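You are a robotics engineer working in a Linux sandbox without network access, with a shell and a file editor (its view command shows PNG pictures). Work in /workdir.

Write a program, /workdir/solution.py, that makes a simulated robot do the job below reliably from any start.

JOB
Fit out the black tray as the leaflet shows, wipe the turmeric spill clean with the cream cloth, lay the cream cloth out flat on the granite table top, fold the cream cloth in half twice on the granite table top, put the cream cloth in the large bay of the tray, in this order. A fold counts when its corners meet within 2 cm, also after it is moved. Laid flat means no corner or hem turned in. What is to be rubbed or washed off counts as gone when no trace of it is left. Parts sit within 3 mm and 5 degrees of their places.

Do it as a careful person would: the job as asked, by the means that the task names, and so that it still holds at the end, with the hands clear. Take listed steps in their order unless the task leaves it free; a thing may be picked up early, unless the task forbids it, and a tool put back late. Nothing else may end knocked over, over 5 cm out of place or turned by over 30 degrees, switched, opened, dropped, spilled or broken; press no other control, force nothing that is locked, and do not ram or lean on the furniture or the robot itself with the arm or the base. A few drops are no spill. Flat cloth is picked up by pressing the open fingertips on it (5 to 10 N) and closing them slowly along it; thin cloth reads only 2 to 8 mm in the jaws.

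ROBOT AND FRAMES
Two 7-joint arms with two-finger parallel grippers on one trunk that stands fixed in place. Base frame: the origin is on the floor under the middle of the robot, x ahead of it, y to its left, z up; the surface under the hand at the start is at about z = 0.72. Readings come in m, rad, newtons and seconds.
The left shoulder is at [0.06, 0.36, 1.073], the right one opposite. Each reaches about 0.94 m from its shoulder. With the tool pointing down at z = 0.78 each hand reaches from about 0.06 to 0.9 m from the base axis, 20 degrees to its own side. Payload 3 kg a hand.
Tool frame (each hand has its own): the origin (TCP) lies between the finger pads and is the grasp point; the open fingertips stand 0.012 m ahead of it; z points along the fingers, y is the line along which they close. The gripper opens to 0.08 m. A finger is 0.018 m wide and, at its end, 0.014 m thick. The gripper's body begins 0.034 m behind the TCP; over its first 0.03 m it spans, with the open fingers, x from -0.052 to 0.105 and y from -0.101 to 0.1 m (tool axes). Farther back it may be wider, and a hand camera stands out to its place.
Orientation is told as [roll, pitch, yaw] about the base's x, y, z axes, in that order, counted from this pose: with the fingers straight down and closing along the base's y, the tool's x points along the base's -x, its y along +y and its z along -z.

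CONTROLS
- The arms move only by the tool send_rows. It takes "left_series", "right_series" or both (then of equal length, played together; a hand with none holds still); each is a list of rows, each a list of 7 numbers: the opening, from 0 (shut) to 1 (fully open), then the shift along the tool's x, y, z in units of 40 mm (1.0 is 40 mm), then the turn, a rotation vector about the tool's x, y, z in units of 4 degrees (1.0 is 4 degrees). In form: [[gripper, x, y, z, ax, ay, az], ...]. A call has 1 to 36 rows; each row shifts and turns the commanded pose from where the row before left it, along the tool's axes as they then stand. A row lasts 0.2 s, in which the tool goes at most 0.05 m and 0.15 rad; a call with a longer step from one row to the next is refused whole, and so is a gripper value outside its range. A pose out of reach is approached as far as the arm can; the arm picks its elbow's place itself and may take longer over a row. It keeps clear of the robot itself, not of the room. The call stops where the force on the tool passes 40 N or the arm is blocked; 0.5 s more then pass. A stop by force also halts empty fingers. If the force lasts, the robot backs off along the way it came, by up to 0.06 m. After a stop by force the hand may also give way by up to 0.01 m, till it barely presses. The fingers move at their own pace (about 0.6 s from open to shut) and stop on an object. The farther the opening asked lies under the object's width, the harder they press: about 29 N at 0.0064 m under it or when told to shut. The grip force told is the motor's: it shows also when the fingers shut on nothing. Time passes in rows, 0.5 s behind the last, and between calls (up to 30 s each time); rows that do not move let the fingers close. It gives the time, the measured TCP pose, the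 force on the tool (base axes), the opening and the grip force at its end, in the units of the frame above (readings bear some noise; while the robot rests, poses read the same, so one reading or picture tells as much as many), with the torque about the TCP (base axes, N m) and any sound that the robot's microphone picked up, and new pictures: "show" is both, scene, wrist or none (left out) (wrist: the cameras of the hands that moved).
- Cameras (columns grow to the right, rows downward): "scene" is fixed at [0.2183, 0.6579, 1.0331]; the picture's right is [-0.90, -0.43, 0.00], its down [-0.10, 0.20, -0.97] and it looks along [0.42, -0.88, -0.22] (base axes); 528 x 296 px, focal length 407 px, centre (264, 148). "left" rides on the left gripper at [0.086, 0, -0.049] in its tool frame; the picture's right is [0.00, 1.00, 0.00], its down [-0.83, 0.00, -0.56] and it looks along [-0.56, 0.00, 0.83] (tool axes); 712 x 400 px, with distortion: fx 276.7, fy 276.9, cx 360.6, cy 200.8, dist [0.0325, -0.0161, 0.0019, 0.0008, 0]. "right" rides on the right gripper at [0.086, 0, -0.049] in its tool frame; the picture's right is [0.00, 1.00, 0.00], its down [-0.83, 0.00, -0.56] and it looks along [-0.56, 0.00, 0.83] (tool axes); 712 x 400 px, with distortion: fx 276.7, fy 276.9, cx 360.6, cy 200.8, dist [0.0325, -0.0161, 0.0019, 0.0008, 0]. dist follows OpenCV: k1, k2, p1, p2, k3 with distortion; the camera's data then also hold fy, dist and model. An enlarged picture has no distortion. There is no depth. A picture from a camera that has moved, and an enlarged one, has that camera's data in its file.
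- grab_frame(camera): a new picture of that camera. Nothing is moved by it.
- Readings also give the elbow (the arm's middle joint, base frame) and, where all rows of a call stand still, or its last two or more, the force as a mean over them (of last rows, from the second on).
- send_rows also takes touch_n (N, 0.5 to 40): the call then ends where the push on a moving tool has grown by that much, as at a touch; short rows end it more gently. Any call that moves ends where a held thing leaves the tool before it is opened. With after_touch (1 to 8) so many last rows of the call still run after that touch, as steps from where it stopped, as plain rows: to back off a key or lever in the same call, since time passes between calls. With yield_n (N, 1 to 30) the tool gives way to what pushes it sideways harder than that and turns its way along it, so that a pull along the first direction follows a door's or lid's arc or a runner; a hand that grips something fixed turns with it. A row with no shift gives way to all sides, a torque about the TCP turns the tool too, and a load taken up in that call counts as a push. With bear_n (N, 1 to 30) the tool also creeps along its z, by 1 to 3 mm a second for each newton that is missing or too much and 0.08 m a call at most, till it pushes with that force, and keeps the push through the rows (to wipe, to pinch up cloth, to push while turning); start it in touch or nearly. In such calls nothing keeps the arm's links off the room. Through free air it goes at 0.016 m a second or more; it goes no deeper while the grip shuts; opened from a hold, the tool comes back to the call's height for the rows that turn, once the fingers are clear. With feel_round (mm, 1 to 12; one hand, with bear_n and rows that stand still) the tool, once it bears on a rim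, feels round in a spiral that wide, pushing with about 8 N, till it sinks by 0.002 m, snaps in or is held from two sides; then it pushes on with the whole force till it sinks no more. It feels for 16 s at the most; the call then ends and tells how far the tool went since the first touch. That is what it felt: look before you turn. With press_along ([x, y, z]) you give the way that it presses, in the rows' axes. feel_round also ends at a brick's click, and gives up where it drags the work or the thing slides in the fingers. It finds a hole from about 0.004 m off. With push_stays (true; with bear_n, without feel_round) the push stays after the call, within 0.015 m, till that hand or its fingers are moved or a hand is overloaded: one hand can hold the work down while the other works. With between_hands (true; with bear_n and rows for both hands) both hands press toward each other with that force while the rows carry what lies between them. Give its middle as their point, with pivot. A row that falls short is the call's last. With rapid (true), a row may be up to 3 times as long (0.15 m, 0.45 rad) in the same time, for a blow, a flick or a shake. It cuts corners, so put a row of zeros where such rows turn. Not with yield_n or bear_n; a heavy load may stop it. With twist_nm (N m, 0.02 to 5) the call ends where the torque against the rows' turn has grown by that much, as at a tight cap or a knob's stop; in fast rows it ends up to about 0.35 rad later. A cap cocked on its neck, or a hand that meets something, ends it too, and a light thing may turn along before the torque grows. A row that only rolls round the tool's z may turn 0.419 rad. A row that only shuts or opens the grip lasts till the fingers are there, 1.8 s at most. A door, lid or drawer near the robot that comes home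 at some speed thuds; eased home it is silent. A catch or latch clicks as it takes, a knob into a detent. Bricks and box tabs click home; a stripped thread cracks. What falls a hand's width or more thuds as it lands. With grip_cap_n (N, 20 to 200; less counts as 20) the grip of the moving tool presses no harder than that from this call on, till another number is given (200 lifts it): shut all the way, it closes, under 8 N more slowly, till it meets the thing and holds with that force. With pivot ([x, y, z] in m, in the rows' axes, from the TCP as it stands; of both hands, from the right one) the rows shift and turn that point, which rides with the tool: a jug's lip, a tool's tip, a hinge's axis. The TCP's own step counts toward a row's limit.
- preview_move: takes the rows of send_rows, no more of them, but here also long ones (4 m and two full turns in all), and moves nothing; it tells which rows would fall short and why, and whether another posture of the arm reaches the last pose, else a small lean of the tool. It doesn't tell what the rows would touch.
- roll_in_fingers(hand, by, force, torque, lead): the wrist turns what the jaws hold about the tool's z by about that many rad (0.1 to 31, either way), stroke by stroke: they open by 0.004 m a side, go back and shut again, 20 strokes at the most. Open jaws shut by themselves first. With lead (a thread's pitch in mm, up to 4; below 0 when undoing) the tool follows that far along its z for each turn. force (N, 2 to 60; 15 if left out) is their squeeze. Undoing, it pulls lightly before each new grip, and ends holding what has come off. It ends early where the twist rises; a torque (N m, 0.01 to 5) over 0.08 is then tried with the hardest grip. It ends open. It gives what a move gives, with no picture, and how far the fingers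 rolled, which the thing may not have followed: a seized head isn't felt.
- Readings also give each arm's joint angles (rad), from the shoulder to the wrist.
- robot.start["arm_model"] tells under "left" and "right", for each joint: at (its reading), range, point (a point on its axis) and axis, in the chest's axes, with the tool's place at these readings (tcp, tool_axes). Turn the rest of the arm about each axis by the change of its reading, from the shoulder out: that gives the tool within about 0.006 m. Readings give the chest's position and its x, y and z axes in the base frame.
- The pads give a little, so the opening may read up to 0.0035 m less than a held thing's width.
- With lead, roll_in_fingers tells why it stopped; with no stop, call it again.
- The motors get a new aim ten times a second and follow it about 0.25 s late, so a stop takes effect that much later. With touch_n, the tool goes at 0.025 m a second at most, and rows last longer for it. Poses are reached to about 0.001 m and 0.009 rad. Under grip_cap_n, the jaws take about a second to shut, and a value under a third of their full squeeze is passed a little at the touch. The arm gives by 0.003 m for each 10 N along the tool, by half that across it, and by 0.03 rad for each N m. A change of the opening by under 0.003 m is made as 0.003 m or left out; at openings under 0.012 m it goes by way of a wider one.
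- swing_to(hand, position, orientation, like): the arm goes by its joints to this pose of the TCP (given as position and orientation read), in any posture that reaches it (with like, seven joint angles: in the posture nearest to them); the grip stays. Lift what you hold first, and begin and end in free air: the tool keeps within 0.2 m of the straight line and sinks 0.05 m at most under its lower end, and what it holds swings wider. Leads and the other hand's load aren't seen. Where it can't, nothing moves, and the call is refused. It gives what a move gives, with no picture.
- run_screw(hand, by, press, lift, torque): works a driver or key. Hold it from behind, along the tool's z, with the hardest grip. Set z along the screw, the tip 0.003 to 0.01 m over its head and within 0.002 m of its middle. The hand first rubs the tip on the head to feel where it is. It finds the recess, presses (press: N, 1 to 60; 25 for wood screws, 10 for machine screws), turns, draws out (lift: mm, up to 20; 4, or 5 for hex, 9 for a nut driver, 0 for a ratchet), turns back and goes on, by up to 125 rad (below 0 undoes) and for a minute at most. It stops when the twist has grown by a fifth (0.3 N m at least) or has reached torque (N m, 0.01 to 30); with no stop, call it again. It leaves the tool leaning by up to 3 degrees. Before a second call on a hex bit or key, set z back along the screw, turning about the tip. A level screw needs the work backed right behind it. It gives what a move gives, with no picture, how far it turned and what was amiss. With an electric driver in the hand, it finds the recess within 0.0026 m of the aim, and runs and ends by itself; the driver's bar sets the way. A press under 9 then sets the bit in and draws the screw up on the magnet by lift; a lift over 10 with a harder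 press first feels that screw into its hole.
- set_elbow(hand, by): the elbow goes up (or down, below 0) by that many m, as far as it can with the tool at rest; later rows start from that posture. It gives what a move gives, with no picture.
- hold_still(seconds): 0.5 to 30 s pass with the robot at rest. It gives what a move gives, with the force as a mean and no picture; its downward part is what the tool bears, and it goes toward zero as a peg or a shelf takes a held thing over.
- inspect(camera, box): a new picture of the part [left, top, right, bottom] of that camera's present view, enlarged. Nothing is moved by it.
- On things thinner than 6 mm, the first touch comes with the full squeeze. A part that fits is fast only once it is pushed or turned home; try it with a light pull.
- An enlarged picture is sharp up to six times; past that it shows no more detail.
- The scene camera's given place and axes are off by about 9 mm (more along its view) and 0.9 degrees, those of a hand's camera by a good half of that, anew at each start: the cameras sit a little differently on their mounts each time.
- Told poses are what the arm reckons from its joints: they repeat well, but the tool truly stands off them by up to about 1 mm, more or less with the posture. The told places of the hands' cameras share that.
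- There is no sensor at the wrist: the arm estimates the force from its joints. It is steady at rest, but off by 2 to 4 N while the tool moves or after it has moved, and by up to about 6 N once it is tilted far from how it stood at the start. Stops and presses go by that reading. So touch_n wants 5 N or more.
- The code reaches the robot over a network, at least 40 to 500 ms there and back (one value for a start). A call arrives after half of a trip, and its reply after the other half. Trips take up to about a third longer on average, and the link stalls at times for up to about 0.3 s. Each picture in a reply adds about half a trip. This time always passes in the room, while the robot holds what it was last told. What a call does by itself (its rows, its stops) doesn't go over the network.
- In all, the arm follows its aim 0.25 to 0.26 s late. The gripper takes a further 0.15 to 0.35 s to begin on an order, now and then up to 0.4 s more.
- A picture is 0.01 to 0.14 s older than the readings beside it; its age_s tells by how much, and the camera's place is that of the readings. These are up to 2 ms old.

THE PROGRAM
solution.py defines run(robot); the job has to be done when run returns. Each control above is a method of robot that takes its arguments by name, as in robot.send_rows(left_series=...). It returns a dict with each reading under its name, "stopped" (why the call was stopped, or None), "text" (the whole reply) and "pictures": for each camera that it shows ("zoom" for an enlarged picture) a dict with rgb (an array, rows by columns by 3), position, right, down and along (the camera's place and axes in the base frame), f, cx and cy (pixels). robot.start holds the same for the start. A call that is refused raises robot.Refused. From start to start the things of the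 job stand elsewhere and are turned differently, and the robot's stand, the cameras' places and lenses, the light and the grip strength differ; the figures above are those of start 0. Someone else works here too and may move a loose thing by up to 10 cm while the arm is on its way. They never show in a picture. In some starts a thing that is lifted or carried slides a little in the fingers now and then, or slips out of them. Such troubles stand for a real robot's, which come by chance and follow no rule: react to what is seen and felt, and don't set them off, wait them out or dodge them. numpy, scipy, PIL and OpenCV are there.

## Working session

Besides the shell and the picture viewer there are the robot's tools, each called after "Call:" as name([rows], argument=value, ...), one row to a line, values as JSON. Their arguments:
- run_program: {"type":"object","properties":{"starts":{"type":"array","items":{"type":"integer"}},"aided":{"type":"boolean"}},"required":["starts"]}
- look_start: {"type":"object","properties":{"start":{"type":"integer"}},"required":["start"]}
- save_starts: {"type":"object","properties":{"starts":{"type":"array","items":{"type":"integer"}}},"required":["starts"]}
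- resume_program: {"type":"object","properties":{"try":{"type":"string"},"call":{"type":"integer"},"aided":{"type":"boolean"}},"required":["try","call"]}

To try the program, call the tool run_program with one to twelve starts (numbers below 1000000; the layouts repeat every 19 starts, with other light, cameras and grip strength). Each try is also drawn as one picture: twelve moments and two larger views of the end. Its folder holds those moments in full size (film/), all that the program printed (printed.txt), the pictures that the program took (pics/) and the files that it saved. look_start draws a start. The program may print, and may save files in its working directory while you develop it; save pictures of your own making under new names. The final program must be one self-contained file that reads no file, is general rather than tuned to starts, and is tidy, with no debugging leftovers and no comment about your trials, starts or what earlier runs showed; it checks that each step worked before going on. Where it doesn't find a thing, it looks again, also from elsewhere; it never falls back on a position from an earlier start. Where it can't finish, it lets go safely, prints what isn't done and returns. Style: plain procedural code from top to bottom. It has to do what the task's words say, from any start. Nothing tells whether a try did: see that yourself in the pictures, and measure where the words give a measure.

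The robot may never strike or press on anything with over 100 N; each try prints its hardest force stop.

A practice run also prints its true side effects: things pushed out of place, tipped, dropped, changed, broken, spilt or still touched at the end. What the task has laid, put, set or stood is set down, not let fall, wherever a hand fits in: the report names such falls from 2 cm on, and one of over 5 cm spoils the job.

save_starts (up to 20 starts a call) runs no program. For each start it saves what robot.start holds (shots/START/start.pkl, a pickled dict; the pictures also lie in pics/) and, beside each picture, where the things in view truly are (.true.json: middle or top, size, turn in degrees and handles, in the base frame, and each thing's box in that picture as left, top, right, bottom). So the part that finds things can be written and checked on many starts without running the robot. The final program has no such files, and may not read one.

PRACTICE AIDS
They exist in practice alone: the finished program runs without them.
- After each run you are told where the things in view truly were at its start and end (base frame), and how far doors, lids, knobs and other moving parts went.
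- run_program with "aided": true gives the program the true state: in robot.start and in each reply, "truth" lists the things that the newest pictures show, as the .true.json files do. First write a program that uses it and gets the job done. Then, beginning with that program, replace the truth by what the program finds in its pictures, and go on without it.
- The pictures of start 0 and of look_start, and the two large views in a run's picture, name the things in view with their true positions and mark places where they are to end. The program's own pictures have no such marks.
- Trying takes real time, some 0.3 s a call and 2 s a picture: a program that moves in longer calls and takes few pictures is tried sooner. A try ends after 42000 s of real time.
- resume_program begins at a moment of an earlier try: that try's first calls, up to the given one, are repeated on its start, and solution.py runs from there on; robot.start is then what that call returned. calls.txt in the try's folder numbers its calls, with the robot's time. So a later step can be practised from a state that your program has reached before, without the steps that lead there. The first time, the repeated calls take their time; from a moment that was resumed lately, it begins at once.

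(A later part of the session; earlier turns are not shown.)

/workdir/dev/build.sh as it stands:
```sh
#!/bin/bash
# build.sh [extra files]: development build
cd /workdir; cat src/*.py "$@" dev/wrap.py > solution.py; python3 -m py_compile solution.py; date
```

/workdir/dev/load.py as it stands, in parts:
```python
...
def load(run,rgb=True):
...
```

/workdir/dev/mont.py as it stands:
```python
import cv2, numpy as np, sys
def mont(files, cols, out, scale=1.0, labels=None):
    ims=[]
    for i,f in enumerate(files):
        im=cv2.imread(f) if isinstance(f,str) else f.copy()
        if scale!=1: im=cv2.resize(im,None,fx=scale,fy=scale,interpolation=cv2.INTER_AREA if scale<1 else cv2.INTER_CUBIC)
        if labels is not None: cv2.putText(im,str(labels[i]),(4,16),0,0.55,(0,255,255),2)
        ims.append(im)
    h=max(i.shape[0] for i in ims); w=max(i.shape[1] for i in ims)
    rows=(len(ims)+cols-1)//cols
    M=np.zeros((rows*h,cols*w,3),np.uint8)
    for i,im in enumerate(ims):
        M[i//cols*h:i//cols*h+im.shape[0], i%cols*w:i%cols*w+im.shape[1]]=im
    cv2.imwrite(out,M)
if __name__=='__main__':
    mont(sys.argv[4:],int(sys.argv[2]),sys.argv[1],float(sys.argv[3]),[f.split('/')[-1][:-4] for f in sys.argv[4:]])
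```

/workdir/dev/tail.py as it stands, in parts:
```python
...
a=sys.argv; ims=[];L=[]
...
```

```bash
cd /workdir; cat src/40_see.py; cat src/50_cloth.py
```

```text
# ---------------------------------------------------------------- seeing cloth, spill and edge

SHEET = np.array([0.354, 0.279])        # the cloth, laid out
CLOTH_TOP = TABLE + 0.003
MAP = make_grid((0.58, 0.05), (0.39, 0.81), 0.0015)
CORNER_SIGNS = np.array([[1, 1], [-1, 1], [-1, -1], [1, -1]])


def warmth(rgb):
    """Cream, red and turmeric are warm; the granite, its shadows and its glare are not."""
    return rgb[..., 0] - rgb[..., 2]


def cloth_cells(view):
    """Which cells of the map a view shows as cloth, which as its red band, and which at all."""
    bare = {**view, "rgb": np.where(leaflet_shade(view, 0.004)[..., None], np.float32(1), view["rgb"])}
    rgb, seen = top_view(bare, MAP, CLOTH_TOP)
    red = coloured(rgb, "red") & seen
    rgb = blur(rgb, 0.8)
    warm = seen & (warmth(rgb) > 0.07 + 0.04 * rgb[..., 2])
    sure = morph(red | warm & (rgb[..., 2] > 1.35), cv2.MORPH_OPEN, 1)
    return warm & morph(sure, cv2.MORPH_DILATE, 5), red, seen


def largest_sheet(cells):
    """The largest patch of cloth, with its black stripes filled in."""
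    patches = blobs(morph(morph(cells, cv2.MORPH_CLOSE, 10), cv2.MORPH_OPEN, 1), 2000)
    return ndimage.binary_fill_holes(patches[0]) if patches else None


def middle_of(cells):
    points = to_world(MAP, np.argwhere(cells))
    return (points.min(0) + points.max(0)) / 2


def note_cloth(views):
    mask = largest_sheet(np.any([cloth_cells(view)[0] for view in views], axis=0))
    state["cloth"] = None if mask is None else middle_of(mask)


def look_down_on(spot, height=0.32):
    """A picture from above a spot on the table, by the hand on that side."""
    hand = "left" if spot[1] > 0.0 else "right"
    position, axes = at(spot, TABLE + height), tool(0, 0.3)
    position[0] = np.clip(position[0], 0.4, state["leaflet"][0][0] - 0.06)
    while not reachable(hand, position, axes) and position[0] > 0.4:
        position[:2] += 0.01 * unit(shoulder(hand)[:2] - position[:2])
    state["grip"][hand] = JAW
    travel({hand: (position, axes)})
    return look(hand)


def scan_cloth():
    """The cloth's outline, from as many views above it as it takes to see all of it."""
    places = [(0.55, 0.25), (0.55, -0.15), (0.5, 0.55), (0.7, 0.3), (0.55, -0.45)]
    spot, mask = state["cloth"], None
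    found, red, seen = np.zeros((3, *MAP["shape"]), bool)
    for _ in range(5):
        news = cloth_cells(look_down_on(places.pop(0) if spot is None else spot))
        found, red, seen = [old | new & ~seen for old, new in zip((found, red, seen), news)]
        mask, spot = largest_sheet(found), None
        if mask is None:
            continue
        cuts = blobs(morph(mask, cv2.MORPH_DILATE, 3) & ~seen, 4)
        if not cuts:
            break
        spot = middle_of(cuts[0])
    if mask is None:
        raise RuntimeError("the cloth was not found")
    state["cloth"] = middle_of(mask)
    return describe_cloth(mask, red)


def describe_cloth(mask, red):
    contour = max(cv2.findContours(mask.astype(np.uint8), cv2.RETR_EXTERNAL,
                                   cv2.CHAIN_APPROX_NONE)[0], key=len)
    inside, outside = (cv2.distanceTransform(cells.astype(np.uint8), cv2.DIST_L2, 5)
                       for cells in (mask, ~mask))
    return {"outline": to_world(MAP, contour[:, 0, ::-1]), "depth": (inside - outside) * MAP["step"],
            "centre": to_world(MAP, np.argwhere(mask).mean(0)),
            "red": to_world(MAP, np.argwhere(red & mask))}


def depth_in(cloth, points):
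    """How far points lie inside the cloth's outline."""
    cells = to_cells(MAP, np.reshape(points, (-1, 2)))
    return ndimage.map_coordinates(cloth["depth"], cells.T, order=1, mode="nearest")


def cloth_in_place(cloth, hand):
    """Whether a hand that hovers over the cloth still sees it where it was."""
    view = look(hand)
    found, _, seen = cloth_cells(view)
    distance = np.linalg.norm(grid_points(MAP) - view["position"][:2], axis=2)
    slant = distance / (view["position"][2] - TABLE)
    gone = ~morph(found | ~seen, cv2.MORPH_DILATE, 8) & (cloth["depth"] > 0.002 + 0.004 * slant)
    come = found & (cloth["depth"] < -0.01 - 0.025 * slant)
    log("unmoved", [int(np.sum(c & (slant < 2.2))) for c in (gone, come)])
    return np.sum((gone | come) & (slant < 2.2)) * MAP["step"] ** 2 < 0.0005


def outermost(points, way, band=0.002):
    """The middle of those points that reach farthest in a direction."""
    reach = points @ unit(way)
    return points[reach > reach.max() - band].mean(0) + 0.002 * unit(way)


def corners_of(cloth, yaw):
    """The outline's four corners, anticlockwise from the one ahead and to the left of a yaw."""
    return np.array([outermost(cloth["outline"], way) for way in CORNER_SIGNS @ spin(yaw)[:2, :2].T])


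def spot_corner(hand, corner, way):
    """Where a hand's camera now shows a corner that lay about there and points that way."""
    points = to_world(MAP, np.argwhere(cloth_cells(look(hand))[0]))
    points = points[np.linalg.norm(points - corner, axis=1) < 0.045]
    return outermost(points, way) if len(points) > 50 else corner


def spot_hem(hand, corner):
    """The y at which a hand's camera shows the right-hand hem that runs ahead from a corner."""
    grid = make_grid(corner + (0.025, 0), (0.012, 0.04), 0.0005)
    warm = warmth(top_view(look(hand), grid, CLOTH_TOP)[0]).mean(0)
    return to_world(grid, (0, np.sum(warm < (2 * warm[0] + warm[-1]) / 3)))[1]


def fit_sheet(cloth):
    """The yaw of the open sheet that best explains an outline, and where its corners would be."""
    best, most = None, -np.inf
    for yaw in np.radians(np.arange(0, 180, 1.5)):
        axes = spin(yaw)[:2, :2]
        outline, red = cloth["outline"][::2] @ axes, cloth["red"][::66] @ axes
        for signs in CORNER_SIGNS:
            centre = signs * (np.percentile(outline * signs, 97, axis=0) - SHEET / 2)
            outside = (abs(outline - centre) - SHEET / 2).max(1)
            score = (np.exp(-(outside / 0.012) ** 2).sum() - 3 * np.sum(outside > 0.025)
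                     + np.sum(abs(red[:, 1] - centre[1]) < 0.035))
            if score > most:
                best, most = (yaw, (centre + CORNER_SIGNS * SHEET / 2) @ axes.T), score
    return best


def shortfall(cloth, corner):
    """How far the outline stays back from where a corner should be, and the way out to it."""
    ways = circle(1.0, count=120)[:, :2]
    gaps = ways @ corner - (cloth["outline"] @ ways.T).max(0)
    return gaps.max(), ways[gaps.argmax()]


def bluntness(cloth, corner):
    """How far a corner falls short of the point where the hems beside it would meet."""
    first = np.linalg.norm(cloth["outline"] - corner, axis=1).argmin()
    outline = np.roll(cloth["outline"], -first, axis=0)
    normals, levels = [], []
    for half in np.array_split(outline, 2):
        hem = half[abs(np.linalg.norm(half - corner, axis=1) - 0.06) < 0.03]
        normals.append(np.linalg.svd(hem - hem.mean(0))[2][1])
        levels.append(normals[-1] @ hem.mean(0))
    return -depth_in(cloth, np.linalg.lstsq(np.array(normals), levels, rcond=None)[0])[0]


def folded_yaw(cloth):
    """The direction from a folded cloth's open side to the red band on its first crease."""
    angle = np.radians(cv2.minAreaRect(cloth["outline"].astype(np.float32))[2])
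    to_red = cloth["red"].sum(0) - len(cloth["red"]) * cloth["centre"]
    return max(angle + np.arange(4) * np.pi / 2, key=lambda yaw: direction(yaw) @ to_red)


def find_stain(view, spot, half, faintest):
    """The points of bare table round a spot that are tinted with turmeric."""
    cloth = morph(morph(cloth_cells(view)[0], cv2.MORPH_CLOSE, 10), cv2.MORPH_DILATE, 10)
    points = np.dstack([grid_points(MAP), np.full(MAP["shape"], TABLE)])
    tray = placed(state["tray"], standing_box(TRAY_SIZE * [1, 1, 2], 0.012))
    clear = view["clear"] & ~leaflet_shade(view, 0.015) & ~silhouette(view, tray)
    rgb, seen = sample({**view, "clear": clear}, points)
    bare = morph(seen, cv2.MORPH_ERODE, 3) & ~cloth & (abs(points[..., :2] - spot) < half).all(2)
    tint = blur(warmth(rgb) / np.maximum(rgb.mean(2), 1), 1.5)
    stained = bare & (tint > np.median(tint[bare]) + faintest)
    log("stain", stained.sum(), bare.sum(), np.percentile(tint[bare], [0, 1, 50, 99, 99.9, 100]))
    return points[morph(stained, cv2.MORPH_OPEN, 1)][:, :2]


def find_table_edge(hand, ahead):
    """The y of the table's edge on a hand's side: only the top looks the same from two places."""
    side = int(SIDE[hand])
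    grid = make_grid((ahead, 0.65 * side), (0.08, 0.3), 0.001)
    edge, speckles = 0.6, []
    for x, back in ((-0.02, 0.12), (0.04, 0.05), (0.0, 0.05), (0.04, 0.02), (-0.01, 0.03)):
        travel({hand: (np.array([ahead + x, (edge - back) * side, TABLE + 0.17]), tool(0, 0.3))})
        rgb, seen = top_view(look(hand), grid)
        ripple = np.gradient(blur(np.log(rgb.mean(2) + 0.01), 1), axis=0)
        speckles.append((ripple.clip(-0.02, 0.02) * seen)[:, ::side])
        if len(speckles) > 1:
            a, b = speckles[-2:]
            likeness = (a * b).sum(0) / np.sqrt((a * a).sum(0) * (b * b).sum(0) + 1e-12)
            best = np.percentile(likeness, 90)
            before, edge = edge, 0.351 + grid["step"] * np.cumsum(likeness - 0.4 * best).argmax()
            log("edge", edge, best)
            if len(speckles) > 2 and abs(edge - before) < 0.01 and best > 0.25:
                return edge * side
    raise RuntimeError("the table's edge was not found")


# ---------------------------------------------------------------- handling the cloth

STROKE = TABLE + TIP + 0.005            # TCP height at which the fingertips catch a flap


def room():
    """The x of the leaflet's front and the y of the tray's left side."""
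    front = placed(state["leaflet"], [(0, side * LEAFLET_HALF, 0) for side in (1, -1)])
    return front[:, 0].min(), placed(state["tray"], standing_box(TRAY_SIZE))[:, 1].max()


def has_room(point):
    """Whether the hands can work all round a point on the table."""
    front, tray_side = room()
    return 0.42 < point[0] < front - 0.2 and tray_side + 0.2 < point[1] < 0.4


def press_margin(hand, points):
    """How well a hand can press on all of some points; below zero it cannot."""
    spans = np.linalg.norm(np.array(points) - shoulder(hand)[:2], axis=1)
    return min(0.785 - spans.max(), 0.3 * (spans.min() - 0.33))


def best_hand(points):
    return max(HANDS, key=lambda hand: press_margin(hand, points))


def come_down(cloth, spots, height=TABLE + TIP + 0.006):
    """Lower hands to their spots (xy, axes, opening), unless the cloth has been moved."""
    for hand, (_, _, width) in spots.items():
        state["grip"][hand] = width
    if not travel({hand: (at(xy, HOVER), axes) for hand, (xy, axes, _) in spots.items()}):
        return False
    return cloth_in_place(cloth, next(iter(spots))) and follow(
        {hand: [(at(xy, height), axes)] for hand, (xy, axes, _) in spots.items()}, 0.08, settle=1)


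def within_reach(hand, point):
    home = shoulder(hand)[:2]
    return home + (point - home) * min(1, 0.775 / np.linalg.norm(point - home))


def slide_cloth(cloth, route, width=0.06, force=8, axes=None):
    """Press two fingertips on the cloth and take it along a route of (xy, turn so far)."""
    hand = best_hand([xy for xy, _ in route])
    if axes is None:
        bearing = heading((route[0][0] + route[-1][0]) / 2 - shoulder(hand)[:2])
        axes = tool(bearing - SIDE[hand] * np.pi / 4 - route[-1][1] / 2)
    if not come_down(cloth, {hand: (route[0][0], axes, width)}):
        return False
    play({hand: [pose(hand)] * 5}, bear_n=force)
    height = pose(hand)[0][2]
    arrived = follow({hand: [(at(xy, height), spin(turn) @ axes) for xy, turn in route[1:]]},
                     speed=0.12, bear_n=force)
    state["cloth"] = pose(hand)[0][:2] + spin(route[-1][1])[:2, :2] @ (state["cloth"] - route[0][0])
    return arrived


def shift_cloth(cloth, mark, goal, turn):
    """Slide the cloth so that a mark on it comes to a goal, or as near as one hand can."""
    start = cloth["centre"]
    if depth_in(cloth, start)[0] < 0.045:
        start = to_world(MAP, np.unravel_index(cloth["depth"].argmax(), MAP["shape"]))
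    start = np.maximum(start, (0, room()[1] + 0.06))
    end = goal + spin(turn)[:2, :2] @ (start - mark)
    if press_margin(best_hand([start, end]), [start, end]) < 0:
        end = np.array([0.55, 0.05])
    home = shoulder(best_hand([start, end]))[:2]
    halfway = (start + end) / 2 - home
    halfway *= max(1, min(0.46 / np.linalg.norm(halfway), 1 + 0.4 * np.linalg.norm(end - start)))
    width = np.clip(2 * depth_in(cloth, start)[0] - 0.05, 0.0, 0.06)
    slide_cloth(cloth, [(start, 0), (home + halfway, turn / 2), (end, turn)], width)


def stroke_open(cloth, way, depth):
    """Sweep the fingertips outward under a turned-in corner."""
    fold = outermost(cloth["outline"], way, 0.012)
    start, end = fold - (depth + 0.005) * way, fold + 0.8 * depth * way
    hand = best_hand([start, end])
    yaw = easy_yaw(hand, fold, heading(way))
    if come_down(cloth, {hand: (start, tool(yaw), 0.004)}, STROKE):
        move(hand, at(end, STROKE), speed=0.12)
        state["cloth"] = state["cloth"] + 0.5 * depth * way


def bar(stations, speed=0.2, **options):
    """Move both hands as the ends of a bar, through stations (middle, z, way, span, lean)."""
    return follow({hand: [(at(middle + SIDE[hand] * span / 2 * left_of(direction(way)), z),
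                           tipped(tool(way - SIDE[hand] * np.pi / 2), direction(way), lean))
                          for middle, z, way, span, lean in stations] for hand in HANDS},
                  speed, **options)


def bar_now():
    left, right = (pose(hand)[0][:2] for hand in HANDS)
    return (left + right) / 2, heading(left - right) - np.pi / 2, np.linalg.norm(left - right)


def swing_cloth(cloth, goal, turn):
    """Slide and turn the open cloth with both hands, which leaves no ripples in it."""
    span, way = 0.22, -turn / 2
    spots = {hand: (cloth["centre"] + SIDE[hand] * span / 2 * left_of(direction(way)),
                    tool(way - SIDE[hand] * np.pi / 2), 0.04) for hand in HANDS}
    if (depth_in(cloth, [xy for xy, _, _ in spots.values()]).min() < 0.035
            or min(press_margin(hand, [spots[hand][0]]) for hand in HANDS) < 0):
        shift_cloth(cloth, cloth["centre"], goal, turn)
    elif come_down(cloth, spots):
        play({hand: [pose(hand)] * 5 for hand in HANDS}, bear_n=8)
        bar([(cloth["centre"] + share * (goal - cloth["centre"]), pose("left")[0][2],
              way + share * turn, span, 0) for share in np.arange(1, 7) / 6], speed=0.12, bear_n=8)
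        state["cloth"] = goal


def pinch_corners(cloth, left, right, inset, ahead, width):
    """Pinch up the cloth beside two corners, so far ahead of them; both hands or none."""
    across = unit(left - right)
    spots = {hand: (corner - SIDE[hand] * inset * across - ahead * left_of(across),
                    tool(heading(-SIDE[hand] * across)), width)
             for hand, corner in zip(HANDS, (left, right))}
    if not come_down(cloth, spots):
        return False
    play({hand: [pose(hand)] * 6 for hand in HANDS}, bear_n=8, grip_cap_n=200)
    for _ in range(3):
        if set_jaws(HANDS, 0.0, rows=int(max(map(opening, HANDS)) / 0.006) + 2, bear_n=8):
            break
    log("WIDTH", *map(opening, HANDS))
    if all(map(holds_cloth, HANDS)):
        follow({hand: [(pose(hand)[0] + 0.015 * UP, pose(hand)[1])] for hand in HANDS}, speed=0.06)
    log("WIDTH", *map(opening, HANDS))
    if all(map(holds_cloth, HANDS)):
        return True
    set_jaws(HANDS, width, rows=1)
    return False


def lay_down():
    """Set down whatever the hands still hold of the cloth, drawing it out as it sinks."""
    holding = [hand for hand in HANDS if holds_cloth(hand)]
    if holding:
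        x, _, z = pose(holding[0])[0]
        step = np.array([np.clip(room()[0] - 0.16 - x, 0, z - STROKE), 0, STROKE + 0.02 - z])
        follow({hand: [(pose(hand)[0] + step, pose(hand)[1])] for hand in holding}, speed=0.15)
        state["cloth"] = pose(holding[0])[0][:2] - step[:2] / 2
    set_jaws(HANDS, 0.05, rows=1)


def hang_and_drape():
    """Let the cloth hang open from both hands, then draw it out on the table, held hem first."""
    middle, way, span = bar_now()
    top = np.array([min(0.75, room()[0] - 0.08), middle[1]])
    stations = [(middle + 0.08 * direction(way), TABLE + 0.16, way, span, 0)]
    for back, height, lean in ((0.04, 0.36, 0), (0, 0.36, 0), (0.04, 0.325, 0), (0.12, 0.27, 0),
                               (0.31, 0.06, 0.5), (0.345, 0.04, 0.5), (0.345, 0.1, 0.25)):
        stations.append((top - (back, 0), TABLE + height, 0, span + 0.002, lean))
    if bar(stations[:3], settle=4) and bar(stations[3:-1], settle=1):
        set_jaws(HANDS, 0.05, rows=1)
        bar(stations[-1:], speed=0.12)
        state["cloth"] = top - (0.2, 0)
    else:
        lay_down()


# ---------------------------------------------------------------- wiping

def plan_wipe(cloth, low, high):
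    """Where to press on the cloth and how to turn it, so that it stays clear of everything
    while that point goes over a box on the table."""
    front, tray_side = room()
    points = to_world(MAP, 7 * np.argwhere(cloth["depth"][::7, ::7] > 0.55 * cloth["depth"].max()))
    options = []
    for turn in np.linspace(-1.6, 1.6, 17):
        reach = (cloth["outline"][::6] - points[:, None]) @ spin(turn)[:2, :2].T
        excess = np.c_[high[0] + reach[..., 0].max(1) - front + 0.02,
                       (0.29, tray_side + 0.02) - low - reach.min(1)]
        costs = (5 * excess.clip(0).sum(1) + np.linalg.norm(points - cloth["centre"], axis=1)
                 + 0.01 * abs(turn))
        options.append((costs.min(), points[costs.argmin()], turn))
    log("wipe plan", min(options, key=lambda option: option[0]), cloth["centre"], low, high)
    return min(options, key=lambda option: option[0])[1:]


def scrub(low, high):
    """Rub the cloth to and fro over a box on the table, then slide it off to the left."""
    xs = np.linspace(low[0], high[0], int((high[0] - low[0]) / 0.02) + 2)
    lanes = [np.array([x, y]) for x in xs for y in (high[1], low[1], high[1])]
    hand = "left" if press_margin("left", lanes) > 0 else best_hand(lanes)
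    aside = within_reach(hand, np.array([0.56, high[1] + 0.17]))
    for _ in range(5):
        cloth = scan_cloth()
        press, turn = plan_wipe(cloth, low, high)
        if press_margin(hand, [press]) < 0:
            shift_cloth(cloth, press, (lanes[0] + aside) / 2, turn)
        elif slide_cloth(cloth, [(press, 0)] + [(xy, turn) for xy in lanes + [aside]], 0.03, 15):
            return
    raise RuntimeError("the cloth could not be rubbed over the spill")


def wipe_spill():
    for spot in ((0.58, room()[1] + 0.22), (0.6, 0.25), (0.6, -0.25), (0.42, 0.0)):
        stain = find_stain(look_down_on(spot), spot, (0.2, 0.3), 0.12)
        if len(stain) > 100:
            break
    else:
        raise RuntimeError("the spill was not found")
    stain = stain[np.linalg.norm(stain - np.median(stain, axis=0), axis=1) < 0.12]
    spot, half = (stain.min(0) + stain.max(0)) / 2, np.ptp(stain, axis=0) / 2 + 0.04
    for _ in range(4):
        scrub(stain.min(0) - 0.015, stain.max(0) + 0.015)
        stain = find_stain(look_down_on(spot, 0.18), spot, half, 0.07)
        if not len(stain):
            return
    raise RuntimeError("traces of the spill are left")


# ---------------------------------------------------------------- laying the cloth flat

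def work_place():
    """Where the open cloth can be turned right round."""
    front, tray_side = room()
    return np.array([min(0.585, front - 0.26), max(0.1, tray_side + 0.3)])


def lies_flat(cloth, yaw):
    """Whether the cloth shows sides of full length and four sharp corners."""
    corners = corners_of(cloth, yaw)
    sides = np.linalg.norm(corners - np.roll(corners, -1, axis=0), axis=1)
    log("flat", np.round(1000 * (sides - np.tile(SHEET, 2))), (sides > 0.15).all() and np.round([1000 * bluntness(cloth, c) for c in corners]), corners.round(3).tolist())
    return ((sides > np.tile(SHEET, 2) - 0.018).all()
            and max(bluntness(cloth, corner) for corner in corners) < 0.008)


def open_by_hem(cloth, yaw, ideal, may_stroke):
    """Take one step toward hanging the cloth by its best hem; tells which step it was."""
    front, tray_side = room()
    corners = corners_of(cloth, yaw)
    lacks = [shortfall(cloth, corner) for corner in ideal]
    turns = [wrap(np.pi / 2 - heading(ideal[i - 1] - ideal[i])) for i in range(4)]
    right = min(range(4), key=lambda i: max(lacks[i - 1][0], lacks[i][0], 0.02)
                + 0.04 * (i % 2) + 0.002 * abs(turns[i]))
    hem, turn = (ideal[right - 1] + ideal[right]) / 2, turns[right]
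    goal = np.array([min(0.47, front - 0.375), max(0.04, tray_side + 0.24)])
    depth, way = max(lacks[right - 1], lacks[right], key=lambda lack: lack[0])
    wide_open = max(lack for lack, _ in lacks) < 0.1
    if depth > 0.035 and may_stroke and has_room(outermost(cloth["outline"], way, 0.012)):
        stroke_open(cloth, way, min(depth + 0.01, 0.1))
        return "stroke"
    if abs(turn) > (0.35 if wide_open else 1.7):
        swing_cloth(cloth, work_place(), np.clip(turn, -1.75, 1.75))
    elif np.abs((hem - goal) * (1, 0.5)).max() > 0.025 or abs(turn) > 0.35:
        if wide_open:
            swing_cloth(cloth, goal + spin(turn)[:2, :2] @ (cloth["centre"] - hem), turn)
        else:
            shift_cloth(cloth, hem, goal, turn)
    elif pinch_corners(cloth, *spread_apart(corners[right - 1], corners[right]), 0.016, 0.028, 0.045):
        hang_and_drape()
        return "drape"
    return None


def spread_apart(left, right):
    """Two points, moved apart if need be so that there is room for both hands."""
    more = max(0, 0.16 - np.linalg.norm(left - right)) / 2 * unit(left - right)
    return left + more, right - more


def lay_flat():
    """Open the cloth out, its length across the robot's front; gives its outline."""
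    strokes = 0
    for _ in range(24):
        cloth = scan_cloth()
        yaw, ideal = fit_sheet(cloth)
        turn = wrap(np.pi / 2 - yaw + 0.3, np.pi) - 0.3
        log("sheet", cloth["centre"], yaw, [round(shortfall(cloth, c)[0], 3) for c in ideal], strokes)
        if not lies_flat(cloth, yaw):
            step = open_by_hem(cloth, yaw, ideal, strokes < 2)
            strokes = 0 if step == "drape" else strokes + (step == "stroke")
        elif np.abs((cloth["centre"] - work_place()) * (1, 0.6)).max() > 0.025 or abs(turn) > 0.18:
            swing_cloth(cloth, work_place(), turn)
        else:
            return cloth
    raise RuntimeError("the cloth would not lie flat")
```

```bash
cd /workdir; ls runs | tail -20; ls runs/077_start399 runs/077_start399/pics | tail -60; cat runs/077_start399/log.txt | cut -c1-220 | tail -80
```

```text
074_start390
074_start391
074_start392
074_start397
074_start398
074_start9
075_start209
076_start399
076_start401
076_start402
076_start404
076_start405
076_start407
076_start409
076_start412
076_start413
076_start414
076_start415
076_start417
077_start399
runs/077_start399:
calls.pkl
calls.txt
film
film.png
log.txt
pics
printed.txt
solution.py

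runs/077_start399/pics:
210_left.json
210_left.png
213_right.json
213_right.png
215_right.json
215_right.png
217_right.json
217_right.png
219_right.json
219_right.png
222_left.json
222_left.png
224_left.json
224_left.png
230_right.json
230_right.png
233_right.json
233_right.png
239_right.json
239_right.png
241_right.json
241_right.png
248_right.json
248_right.png
250_left.json
250_left.png
252_right.json
252_right.png
254_left.json
254_left.png
256_left.json
256_left.png
  #1 354.0 send_  L [0.3795, 0.4398, 0.9901] [-0.003, 0.0, 0.0] F[2.5, 1.0, -0.1] w0.08 
  #2 357.0 send_  R [0.6482, -0.4831, 0.9611] [0.003, 0.3, 0.005] F[1.4, -1.6, -1.4] w0.0794 
  #3 grab_frame right ([[0.46, 0.206, 0.724], [0.455, 0.212, 0.725], [0.457, 0.201, 0.721], [0.456, 0.201, 0.723]], 0.27) SPILL
rim [ 0.6484 -0.4838  0.72  ] 0.29 [75. 70.] 195
  part rack [ 0.7597 -0.4488  0.724 ] 94.9 7.17 0.0
  #4 360.6 send_  L [0.3802, 0.44, 0.9902] [-0.002, 0.004, 0.0] F[0.6, 1.1, -0.1] w0.08 R [0.3852, -0.4795, 0.8883] [0.004, 0.302, 0.004] F[1.3, -0.6, 1.3] w0.0794 
  #5 grab_frame right ([[0.46, 0.206, 0.724], [0.455, 0.212, 0.725], [0.457, 0.201, 0.721], [0.456, 0.201, 0.723]], 0.27) SPILL
  #6 363.0 send_  L [0.3799, 0.4402, 0.9903] [0.002, -0.005, 0.002] F[1.0, 0.3, -0.7] w0.08 R [0.4443, -0.5509, 0.8903] [-0.006, 0.297, -0.005] F[0.5, -1.8, -0.4] w0.0794 
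  #7 grab_frame right ([[0.46, 0.206, 0.724], [0.455, 0.212, 0.725], [0.457, 0.201, 0.721], [0.456, 0.201, 0.723]], 0.27) SPILL
edge 0.827 0.8560731
  #8 365.3 send_  L [0.38, 0.44, 0.9895] [-0.002, 0.002, 0.0] F[2.4, 2.3, -1.3] w0.08 R [0.4039, -0.7766, 0.8895] [0.0, 0.297, -0.003] F[1.1, -1.2, -0.1] w0.0794 
  #9 grab_frame right ([[0.46, 0.206, 0.724], [0.455, 0.212, 0.725], [0.457, 0.201, 0.721], [0.456, 0.201, 0.723]], 0.27) SPILL
edge 0.829 0.82249343
  #10 368.2 send_  L [0.5223, 0.2873, 1.0393] [0.002, 0.3, 0.0] F[1.2, 0.9, 0.8] w0.08 R [0.3787, -0.4408, 0.9907] [0.004, 0.004, -0.002] F[1.6, -1.3, -0.2] w0.0794 
  #11 grab_frame left ([[0.46, 0.206, 0.724], [0.455, 0.212, 0.725], [0.457, 0.201, 0.721], [0.456, 0.201, 0.723]], 0.27) SPILL
stack [0.1784 1.0565] 0.0
  #12 372.4 send_  L [0.5243, 0.2892, 0.7946] [0.002, 0.005, -1.43] F[1.1, 2.5, -0.9] w0.0602 R [0.3806, -0.4386, 0.9901] [0.0, 0.002, 0.005] F[1.3, 0.1, 0.1] w0.0794 
  #13 grab_frame left ([[0.46, 0.206, 0.724], [0.455, 0.212, 0.725], [0.457, 0.201, 0.721], [0.456, 0.201, 0.723]], 0.27) SPILL
unmoved [0, 0]
  #14 374.7 send_  L [0.5245, 0.2901, 0.7385] [-0.002, -0.005, -1.428] F[2.4, 0.4, 0.5] w0.0602 
  #15 376.4 send_ {'bear_n': 8} L [0.5254, 0.2896, 0.7366] [-0.005, -0.005, -1.429] F[0.6, 1.6, 7.6] w0.0602 
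  #16 381.4 send_ {'bear_n': 8} L [0.404, -0.1774, 0.7368] [0.0, -0.001, -1.426] F[1.8, 4.1, 9.1] w0.0598 
  #17 382.7 send_  L [0.4034, -0.1768, 0.791] [0.005, 0.0, -1.427] F[0.8, 0.2, -0.9] w0.0602 
  #18 387.1 send_  L [0.3804, 0.4392, 0.9913] [0.002, 0.002, -0.005] F[0.8, 1.4, 0.0] w0.0602 R [0.4015, -0.1812, 1.0399] [-0.002, 0.295, -0.003] F[1.3, -1.7, -1.4] w0.0794 
  #19 grab_frame right ([[0.34, -0.261, 0.724], [0.335, -0.255, 0.725], [0.337, -0.265, 0.721], [0.337, -0.266, 0.723]], 0.27) SPILL
stack [0.0586 0.5917] 0.025310972202762905
  #20 389.7 send_  L [0.3805, 0.44, 0.9904] [0.002, 0.0, 0.004] F[0.0, 2.2, -0.6] w0.0602 R [0.4023, -0.1784, 0.7946] [-0.002, 0.253, 0.032] F[0.7, -1.7, -0.2] w0.0595 
  #21 grab_frame right ([[0.34, -0.261, 0.724], [0.335, -0.255, 0.725], [0.337, -0.265, 0.721], [0.337, -0.266, 0.723]], 0.27) SPILL
unmoved [0, 0]
  #22 391.9 send_  R [0.4038, -0.1758, 0.7383] [0.002, 0.248, 0.024] F[2.0, -1.0, 3.5] w0.0595 
  #23 393.5 send_ {'bear_n': 8} R [0.4038, -0.1755, 0.7379] [0.0, 0.244, 0.023] F[0.9, -2.2, 8.8] w0.0595 
  #24 399.6 send_ {'bear_n': 8} R [0.3432, -0.7692, 0.7386] [0.0, 0.253, 0.0] F[0.6, 0.3, 2.2] w0.0595 
  #25 401.0 send_  R [0.3429, -0.7697, 0.7937] [-0.002, 0.253, 0.0] F[0.8, -2.3, -1.4] w0.08 
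  #26 403.1 send_  L [0.3794, 0.4396, 0.9902] [0.002, 0.0, 0.004] F[0.4, 0.1, 0.9] w0.0602 R [0.4006, -0.7715, 1.0407] [0.0, 0.298, -0.003] F[0.8, -1.4, 1.1] w0.08 
  #27 grab_frame right ([[0.277, -0.852, 0.715], [0.272, -0.846, 0.72], [0.274, -0.848, 0.703], [0.274, -0.856, 0.71]], 0.25) SPILL
stack [-0.0031  0.098 ] 0.0
  #28 405.6 send_  L [0.3802, 0.4401, 0.9902] [-0.002, -0.002, -0.002] F[2.3, -0.6, 0.3] w0.0602 R [0.3367, -0.7207, 0.795] [0.002, 0.251, 0.003] F[1.3, -1.8, -0.4] w0.0602 
  #29 grab_frame right ([[0.277, -0.852, 0.715], [0.272, -0.846, 0.72], [0.274, -0.848, 0.703], [0.274, -0.856, 0.71]], 0.25) SPILL
unmoved [0, 0]
  #30 407.9 send_  R [0.3376, -0.7207, 0.7388] [0.003, 0.251, -0.004] F[1.8, -1.1, 0.5] w0.0602 
  #31 409.5 send_ {'bear_n': 8} R [0.3377, -0.721, 0.738] [0.003, 0.248, -0.003] F[2.9, -1.1, 9.2] w0.0602 
  #32 411.2 send_ {'bear_n': 8} R [0.341, -0.8181, 0.7378] [0.004, 0.253, 0.007] F[-0.3, 0.8, 9.9] w0.0605 
  #33 412.6 send_  R [0.3397, -0.8182, 0.7922] [0.003, 0.253, 0.005] F[0.2, -1.7, -1.0] w0.08 
  #34 414.7 send_  L [0.3802, 0.4402, 0.9902] [-0.002, -0.002, -0.002] F[0.6, 1.3, -1.1] w0.0602 R [0.4006, -0.8154, 1.0397] [-0.005, 0.3, -0.005] F[0.6, -1.6, -0.8] w0.08 
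  #35 grab_frame right ([[0.333, -0.765, 0.001], [0.291, -0.849, 0.001], [0.29, -0.806, 0.001], [0.296, -0.772, 0.001]], 0.24) SPILL
  #36 418.4 send_  L [0.5498, 0.2493, 1.0392] [0.0, 0.302, 0.002] F[1.3, 0.3, -0.8] w0.08 R [0.3801, -0.4396, 0.9904] [-0.001, -0.002, 0.004] F[1.1, -1.5, -0.6] w0.08 
  #37 grab_frame left ([[0.333, -0.765, 0.001], [0.291, -0.849, 0.001], [0.29, -0.806, 0.001], [0.296, -0.772, 0.001]], 0.24) SPILL
  #38 422.1 send_  L [0.3807, 0.4404, 0.99] [0.004, 0.005, -0.004] F[0.5, 1.2, -0.5] w0.08 R [0.5509, -0.1516, 1.0396] [0.0, 0.3, -0.007] F[1.4, -1.2, -0.7] w0.08 
  #39 grab_frame right ([[0.333, -0.765, 0.001], [0.291, -0.849, 0.001], [0.29, -0.806, 0.001], [0.296, -0.772, 0.001]], 0.24) SPILL
  #40 425.0 send_  L [0.5, 0.5506, 1.0403] [-0.002, 0.297, -0.002] F[0.9, 0.8, -1.3] w0.08 R [0.38, -0.4401, 0.9905] [0.005, 0.005, 0.002] F[0.7, 0.6, 0.2] w0.08 
  #41 grab_frame left ([[0.333, -0.765, 0.001], [0.291, -0.849, 0.001], [0.29, -0.806, 0.001], [0.296, -0.772, 0.001]], 0.24) SPILL
  #42 427.9 send_  L [0.7002, 0.3005, 1.0411] [-0.002, 0.297, -0.002] F[1.3, 1.6, -0.4] w0.08 R [0.3801, -0.44, 0.99] [-0.004, 0.002, 0.002] F[1.1, -0.6, -0.1] w0.08 
  #43 grab_frame left ([[0.333, -0.765, 0.001], [0.291, -0.849, 0.001], [0.29, -0.806, 0.001], [0.296, -0.772, 0.001]], 0.24) SPILL
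Traceback (most recent call last):
  File "solution.py", line 1785, in run
    try: _run(spy)
         ~~~~^^^^^
  File "solution.py", line 1753, in run
    stow(); dump_state("stowed")
    ~~~~^^
  File "solution.py", line 1708, in stow
    lay_in_bay(take_stack(spot, lane))
               ~~~~~~~~~~^^^^^^^^^^^^
  File "solution.py", line 1662, in take_stack
    cloth = scan_cloth()
  File "solution.py", line 1088, in scan_cloth
    raise RuntimeError("the cloth was not found")
RuntimeError: the cloth was not found

wall 349.18310284614563
```

```bash
cd /workdir; cat dev/tail.py; python3 - <<'E'
from PIL import Image
ims=[Image.open('runs/077_start399/pics/%s_right.png'%n) for n in (217,219,239,248)]
W,H=ims[0].size
o=Image.new('RGB',(2*W,2*H))
for i,m in enumerate(ims): o.paste(m,((i%2)*W,(i//2)*H))
o.save('view/a.png')
E
cat runs/077_start399/pics/248_right.json
```

```text
# tail.py RUNS n cols W [crop]: the last n hand pictures of resumed runs
import sys,glob,cv2,os; sys.path.insert(0,'dev')
from mont import mont
a=sys.argv; ims=[];L=[]
for r in a[1].split(','):
  fs=sorted(glob.glob(f'runs/{r}_*/pics/*_left*.png')+glob.glob(f'runs/{r}_*/pics/*_right*.png'),key=lambda f:int(os.path.basename(f).split('_')[0]))
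  for f in fs[-int(a[2]):]:
    im=cv2.imread(f)[::-1,::-1]
    x0,y0,x1,y1=map(int,a[5:9]) if len(a)>5 else (150,0,560,300); im=im[y0:y1,x0:x1]
    W=int(a[4]); ims.append(cv2.resize(im,(W,W*im.shape[0]//im.shape[1]),interpolation=cv2.INTER_AREA)); L.append(r+' '+os.path.basename(f)[:5])
mont(ims,int(a[3]),'view/a.png',1,L)
{"position": [0.3337, -0.8145, 1.112], "right": [0.0024, 1.0, -0.0056], "down": [0.9566, -0.0007, 0.2914], "along": [0.2914, -0.0061, -0.9566], "f": 276.7, "cx": 360.6, "cy": 200.8, "fy": 276.9, "dist": [0.0325, -0.0161, 0.0019, 0.0008, 0], "model": "radial", "age_s": 0.072}
```

View /workdir/view/a.png

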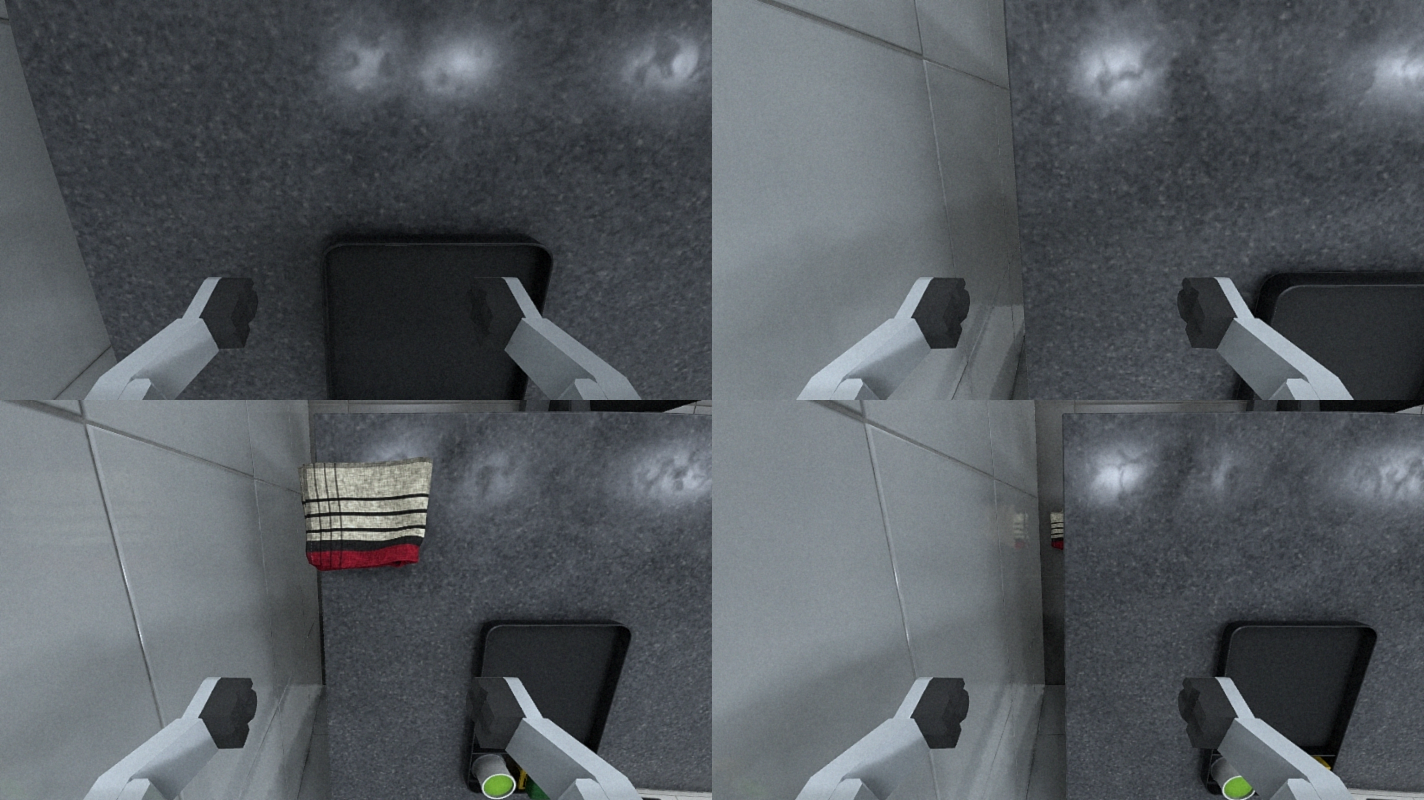

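```bash
cd /workdir; cat dev/geo.py | head -60; cat dev/exp.py; cat dev/xl3.py; cat dev/resume.py; python3 - <<'E'
import pickle
s=pickle.load(open('shots/0/start.pkl','rb'))
import json
print(s['arm_model']['right'])
E
```

```text
import sys,glob,pickle; sys.path.insert(0,'dev')
from mont import mont
from load import *
exec(open('src/10_base.py').read())
np.set_printoptions(precision=4,suppress=True,linewidth=200)
out={}
for r in sorted(glob.glob('runs/004*')):
    C=load(r); out[r]={}
    for h in HANDS:
        m,g=fit_mount([C[k][2]['pictures'][h] for k in (2,4,6,8)],(0.5,0.25*SIDE[h]))
        out[r][h]=(m,g); print(r,h,m*1000,g)
pickle.dump(out,open('dev/cal004.pkl','wb'))
# exp.py EXP.py...: development build for cloth-only experiments; variant = index of the start in 38,57,...
import sys,pickle,subprocess
K=[pickle.load(open(f'shots/{19*k}/start.pkl','rb'))['left_position'] for k in range(2,14)]
open('/tmp/res.py','w').write('''

def variant(robot):
    begin(robot)
    for h in HANDS: state['mount'][h]=np.zeros(6); state['grey'][h]=np.ones(3)*85
    return int(np.linalg.norm(np.array(%r)-robot.start['left_position'],axis=1).argmin())
def cloth_truth(tag='',cam='scene'):
    r=state['robot'].grab_frame(camera=cam); t=state['robot'].T['cream cloth']
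    log('TRUTH',tag,t['own_corners'],t['lies_open'],t['top_z'],{k:v for k,v in t.items() if k not in ('centre','own_corners','lies_open','top_z','name','corners')} or '', '' if any('cloth' in x['name'] for x in r['truth']) else 'STALE')
    return np.array(t['own_corners'])
'''%[list(map(float,k)) for k in K]+''.join(open(f).read() for f in sys.argv[1:]))
subprocess.run(['dev/build.sh','/tmp/res.py'])
def down(h,p,A,z,w=0.0):
    state['grip'][h]=w; rise(h,0.79); move(h,at(p,0.79),A); move(h,at(p,z),speed=0.08,settle=1)
def slide(h,p,q,turn,w=0.06,F=8):
    y0=heading(p-shoulder(h)[:2])-SIDE[h]*np.pi/4-turn/2
    down(h,p,tool(y0),0.738,w); play({h:[pose(h)]*5},bear_n=F); z=pose(h)[0][2]
    follow({h:[(at(p+s*(q-p),z),tool(y0+s*turn)) for s in (0.5,1)]},speed=0.12,bear_n=F); rise(h,0.8)
def scoop(q,d,W,out=0.006,tilt=0.06,anchor=1.0,F=8,h='right'):
    "q: point on the hem, d: way into the stack"
    A=tipped(tool(easy_yaw(h,q,heading(d)-np.pi/2)),-d,tilt); p=q+(W/2-out)*d
    down(h,p,A,0.741,W); play({h:[pose(h)]*6},bear_n=F,grip_cap_n=200); cloth_truth('down',h); n=int(W/0.006)
    for _ in range(3):
        w=opening(h); P=pose(h)[0]
        if play({h:[(P+anchor*at(d,0)*(w/2-0.004)*np.clip((i-0.5)/n,0,1),A,w*max(0,1-i/n)) for i in range(1,n+3)]},bear_n=F): break
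    log('WIDTH',opening(h)); cloth_truth('held',h); cloth_truth('held')
def drag_in(dx,LIFT=0.045,yend=-0.055,wopen=0.05,roll=0.3,zend=0.022,bay=np.array([0.6025,-0.485])):
    h='right'; p,A=pose(h); p=p[:2]; g=bay+[dx,yend]; B=tipped(tool(tool_yaw(A)),INWARD,roll)
    follow({h:[tips_at(at(p+[0,0.005],TABLE+LIFT),B),tips_at(at(bay+[dx,0.06],TABLE+LIFT),B)]},0.08); cloth_truth('rim',h)
    follow({h:[tips_at(at(bay+[dx,0],TABLE+0.04),B),tips_at(at(g,TABLE+zend),B)]},0.06,settle=1); cloth_truth('in',h)
    set_jaws([h],wopen,rows=2); move(h,pose(h)[0]-0.05*B[:,2],speed=0.08); state['grip'][h]=JAW
    move(h,(0.57,-0.485,0.87),tool(0,0.3),settle=1); cloth_truth('stowed',h)
# resume.py STATE.pkl 'code' : development build that starts from a dumped state
import sys,pickle,base64,subprocess
b=base64.b64encode(open(sys.argv[1],'rb').read()).decode()
open('/tmp/res.py','w').write('''

def run(robot):
    import base64,pickle
    begin(robot); state.update(pickle.loads(base64.b64decode("%s")))
    if 'time' not in robot.start: state['reading']=robot.hold_still(seconds=0.5)
    for h in HANDS: state['grip'][h]=0.0 if state['reading'][h+'_finger_force']>5 else opening(h)
'''%b+''.join('    '+l+'\n' for l in sys.argv[2].split('\n')))
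subprocess.run(['dev/build.sh','/tmp/res.py'])
{'at': [0.10437, -0.36826, 0.11921, 2.59426, 0.05393, 0.91403, 0.18274], 'range': [[-2.86234, 2.86234], [-1.72788, 1.72788], [-2.86234, 2.86234], [0.10472, 3.03687], [-2.86234, 2.86234], [-0.57596, 3.12414], [-3.64774, 2.07694]], 'point': [[0.06, -0.36, 0.0], [0.06, -0.36, 0.0], [-0.0531, -0.3719, 0.2948], [0.0218, -0.3541, 0.3243], [0.3695, -0.2853, 0.1551], [0.3695, -0.2853, 0.1551], [0.4561, -0.2694, 0.048]], 'axis': [[0.0, 0.0, 1.0], [-0.1043, 0.9945, 0.0], [-0.358, -0.0375, 0.933], [-0.2139, 0.9759, -0.0428], [0.7787, 0.1439, -0.6106], [-0.1818, 0.9833, -0.0001], [-0.0001, -0.0001, -1.0]], 'slides': [False, False, False, False, False, False, False], 'tcp': [0.456, -0.2694, -0.052], 'tool_axes': [[-1.0, -0.0001, 0.0001], [-0.0001, 1.0, -0.0001], [-0.0001, -0.0001, -1.0]]}
```

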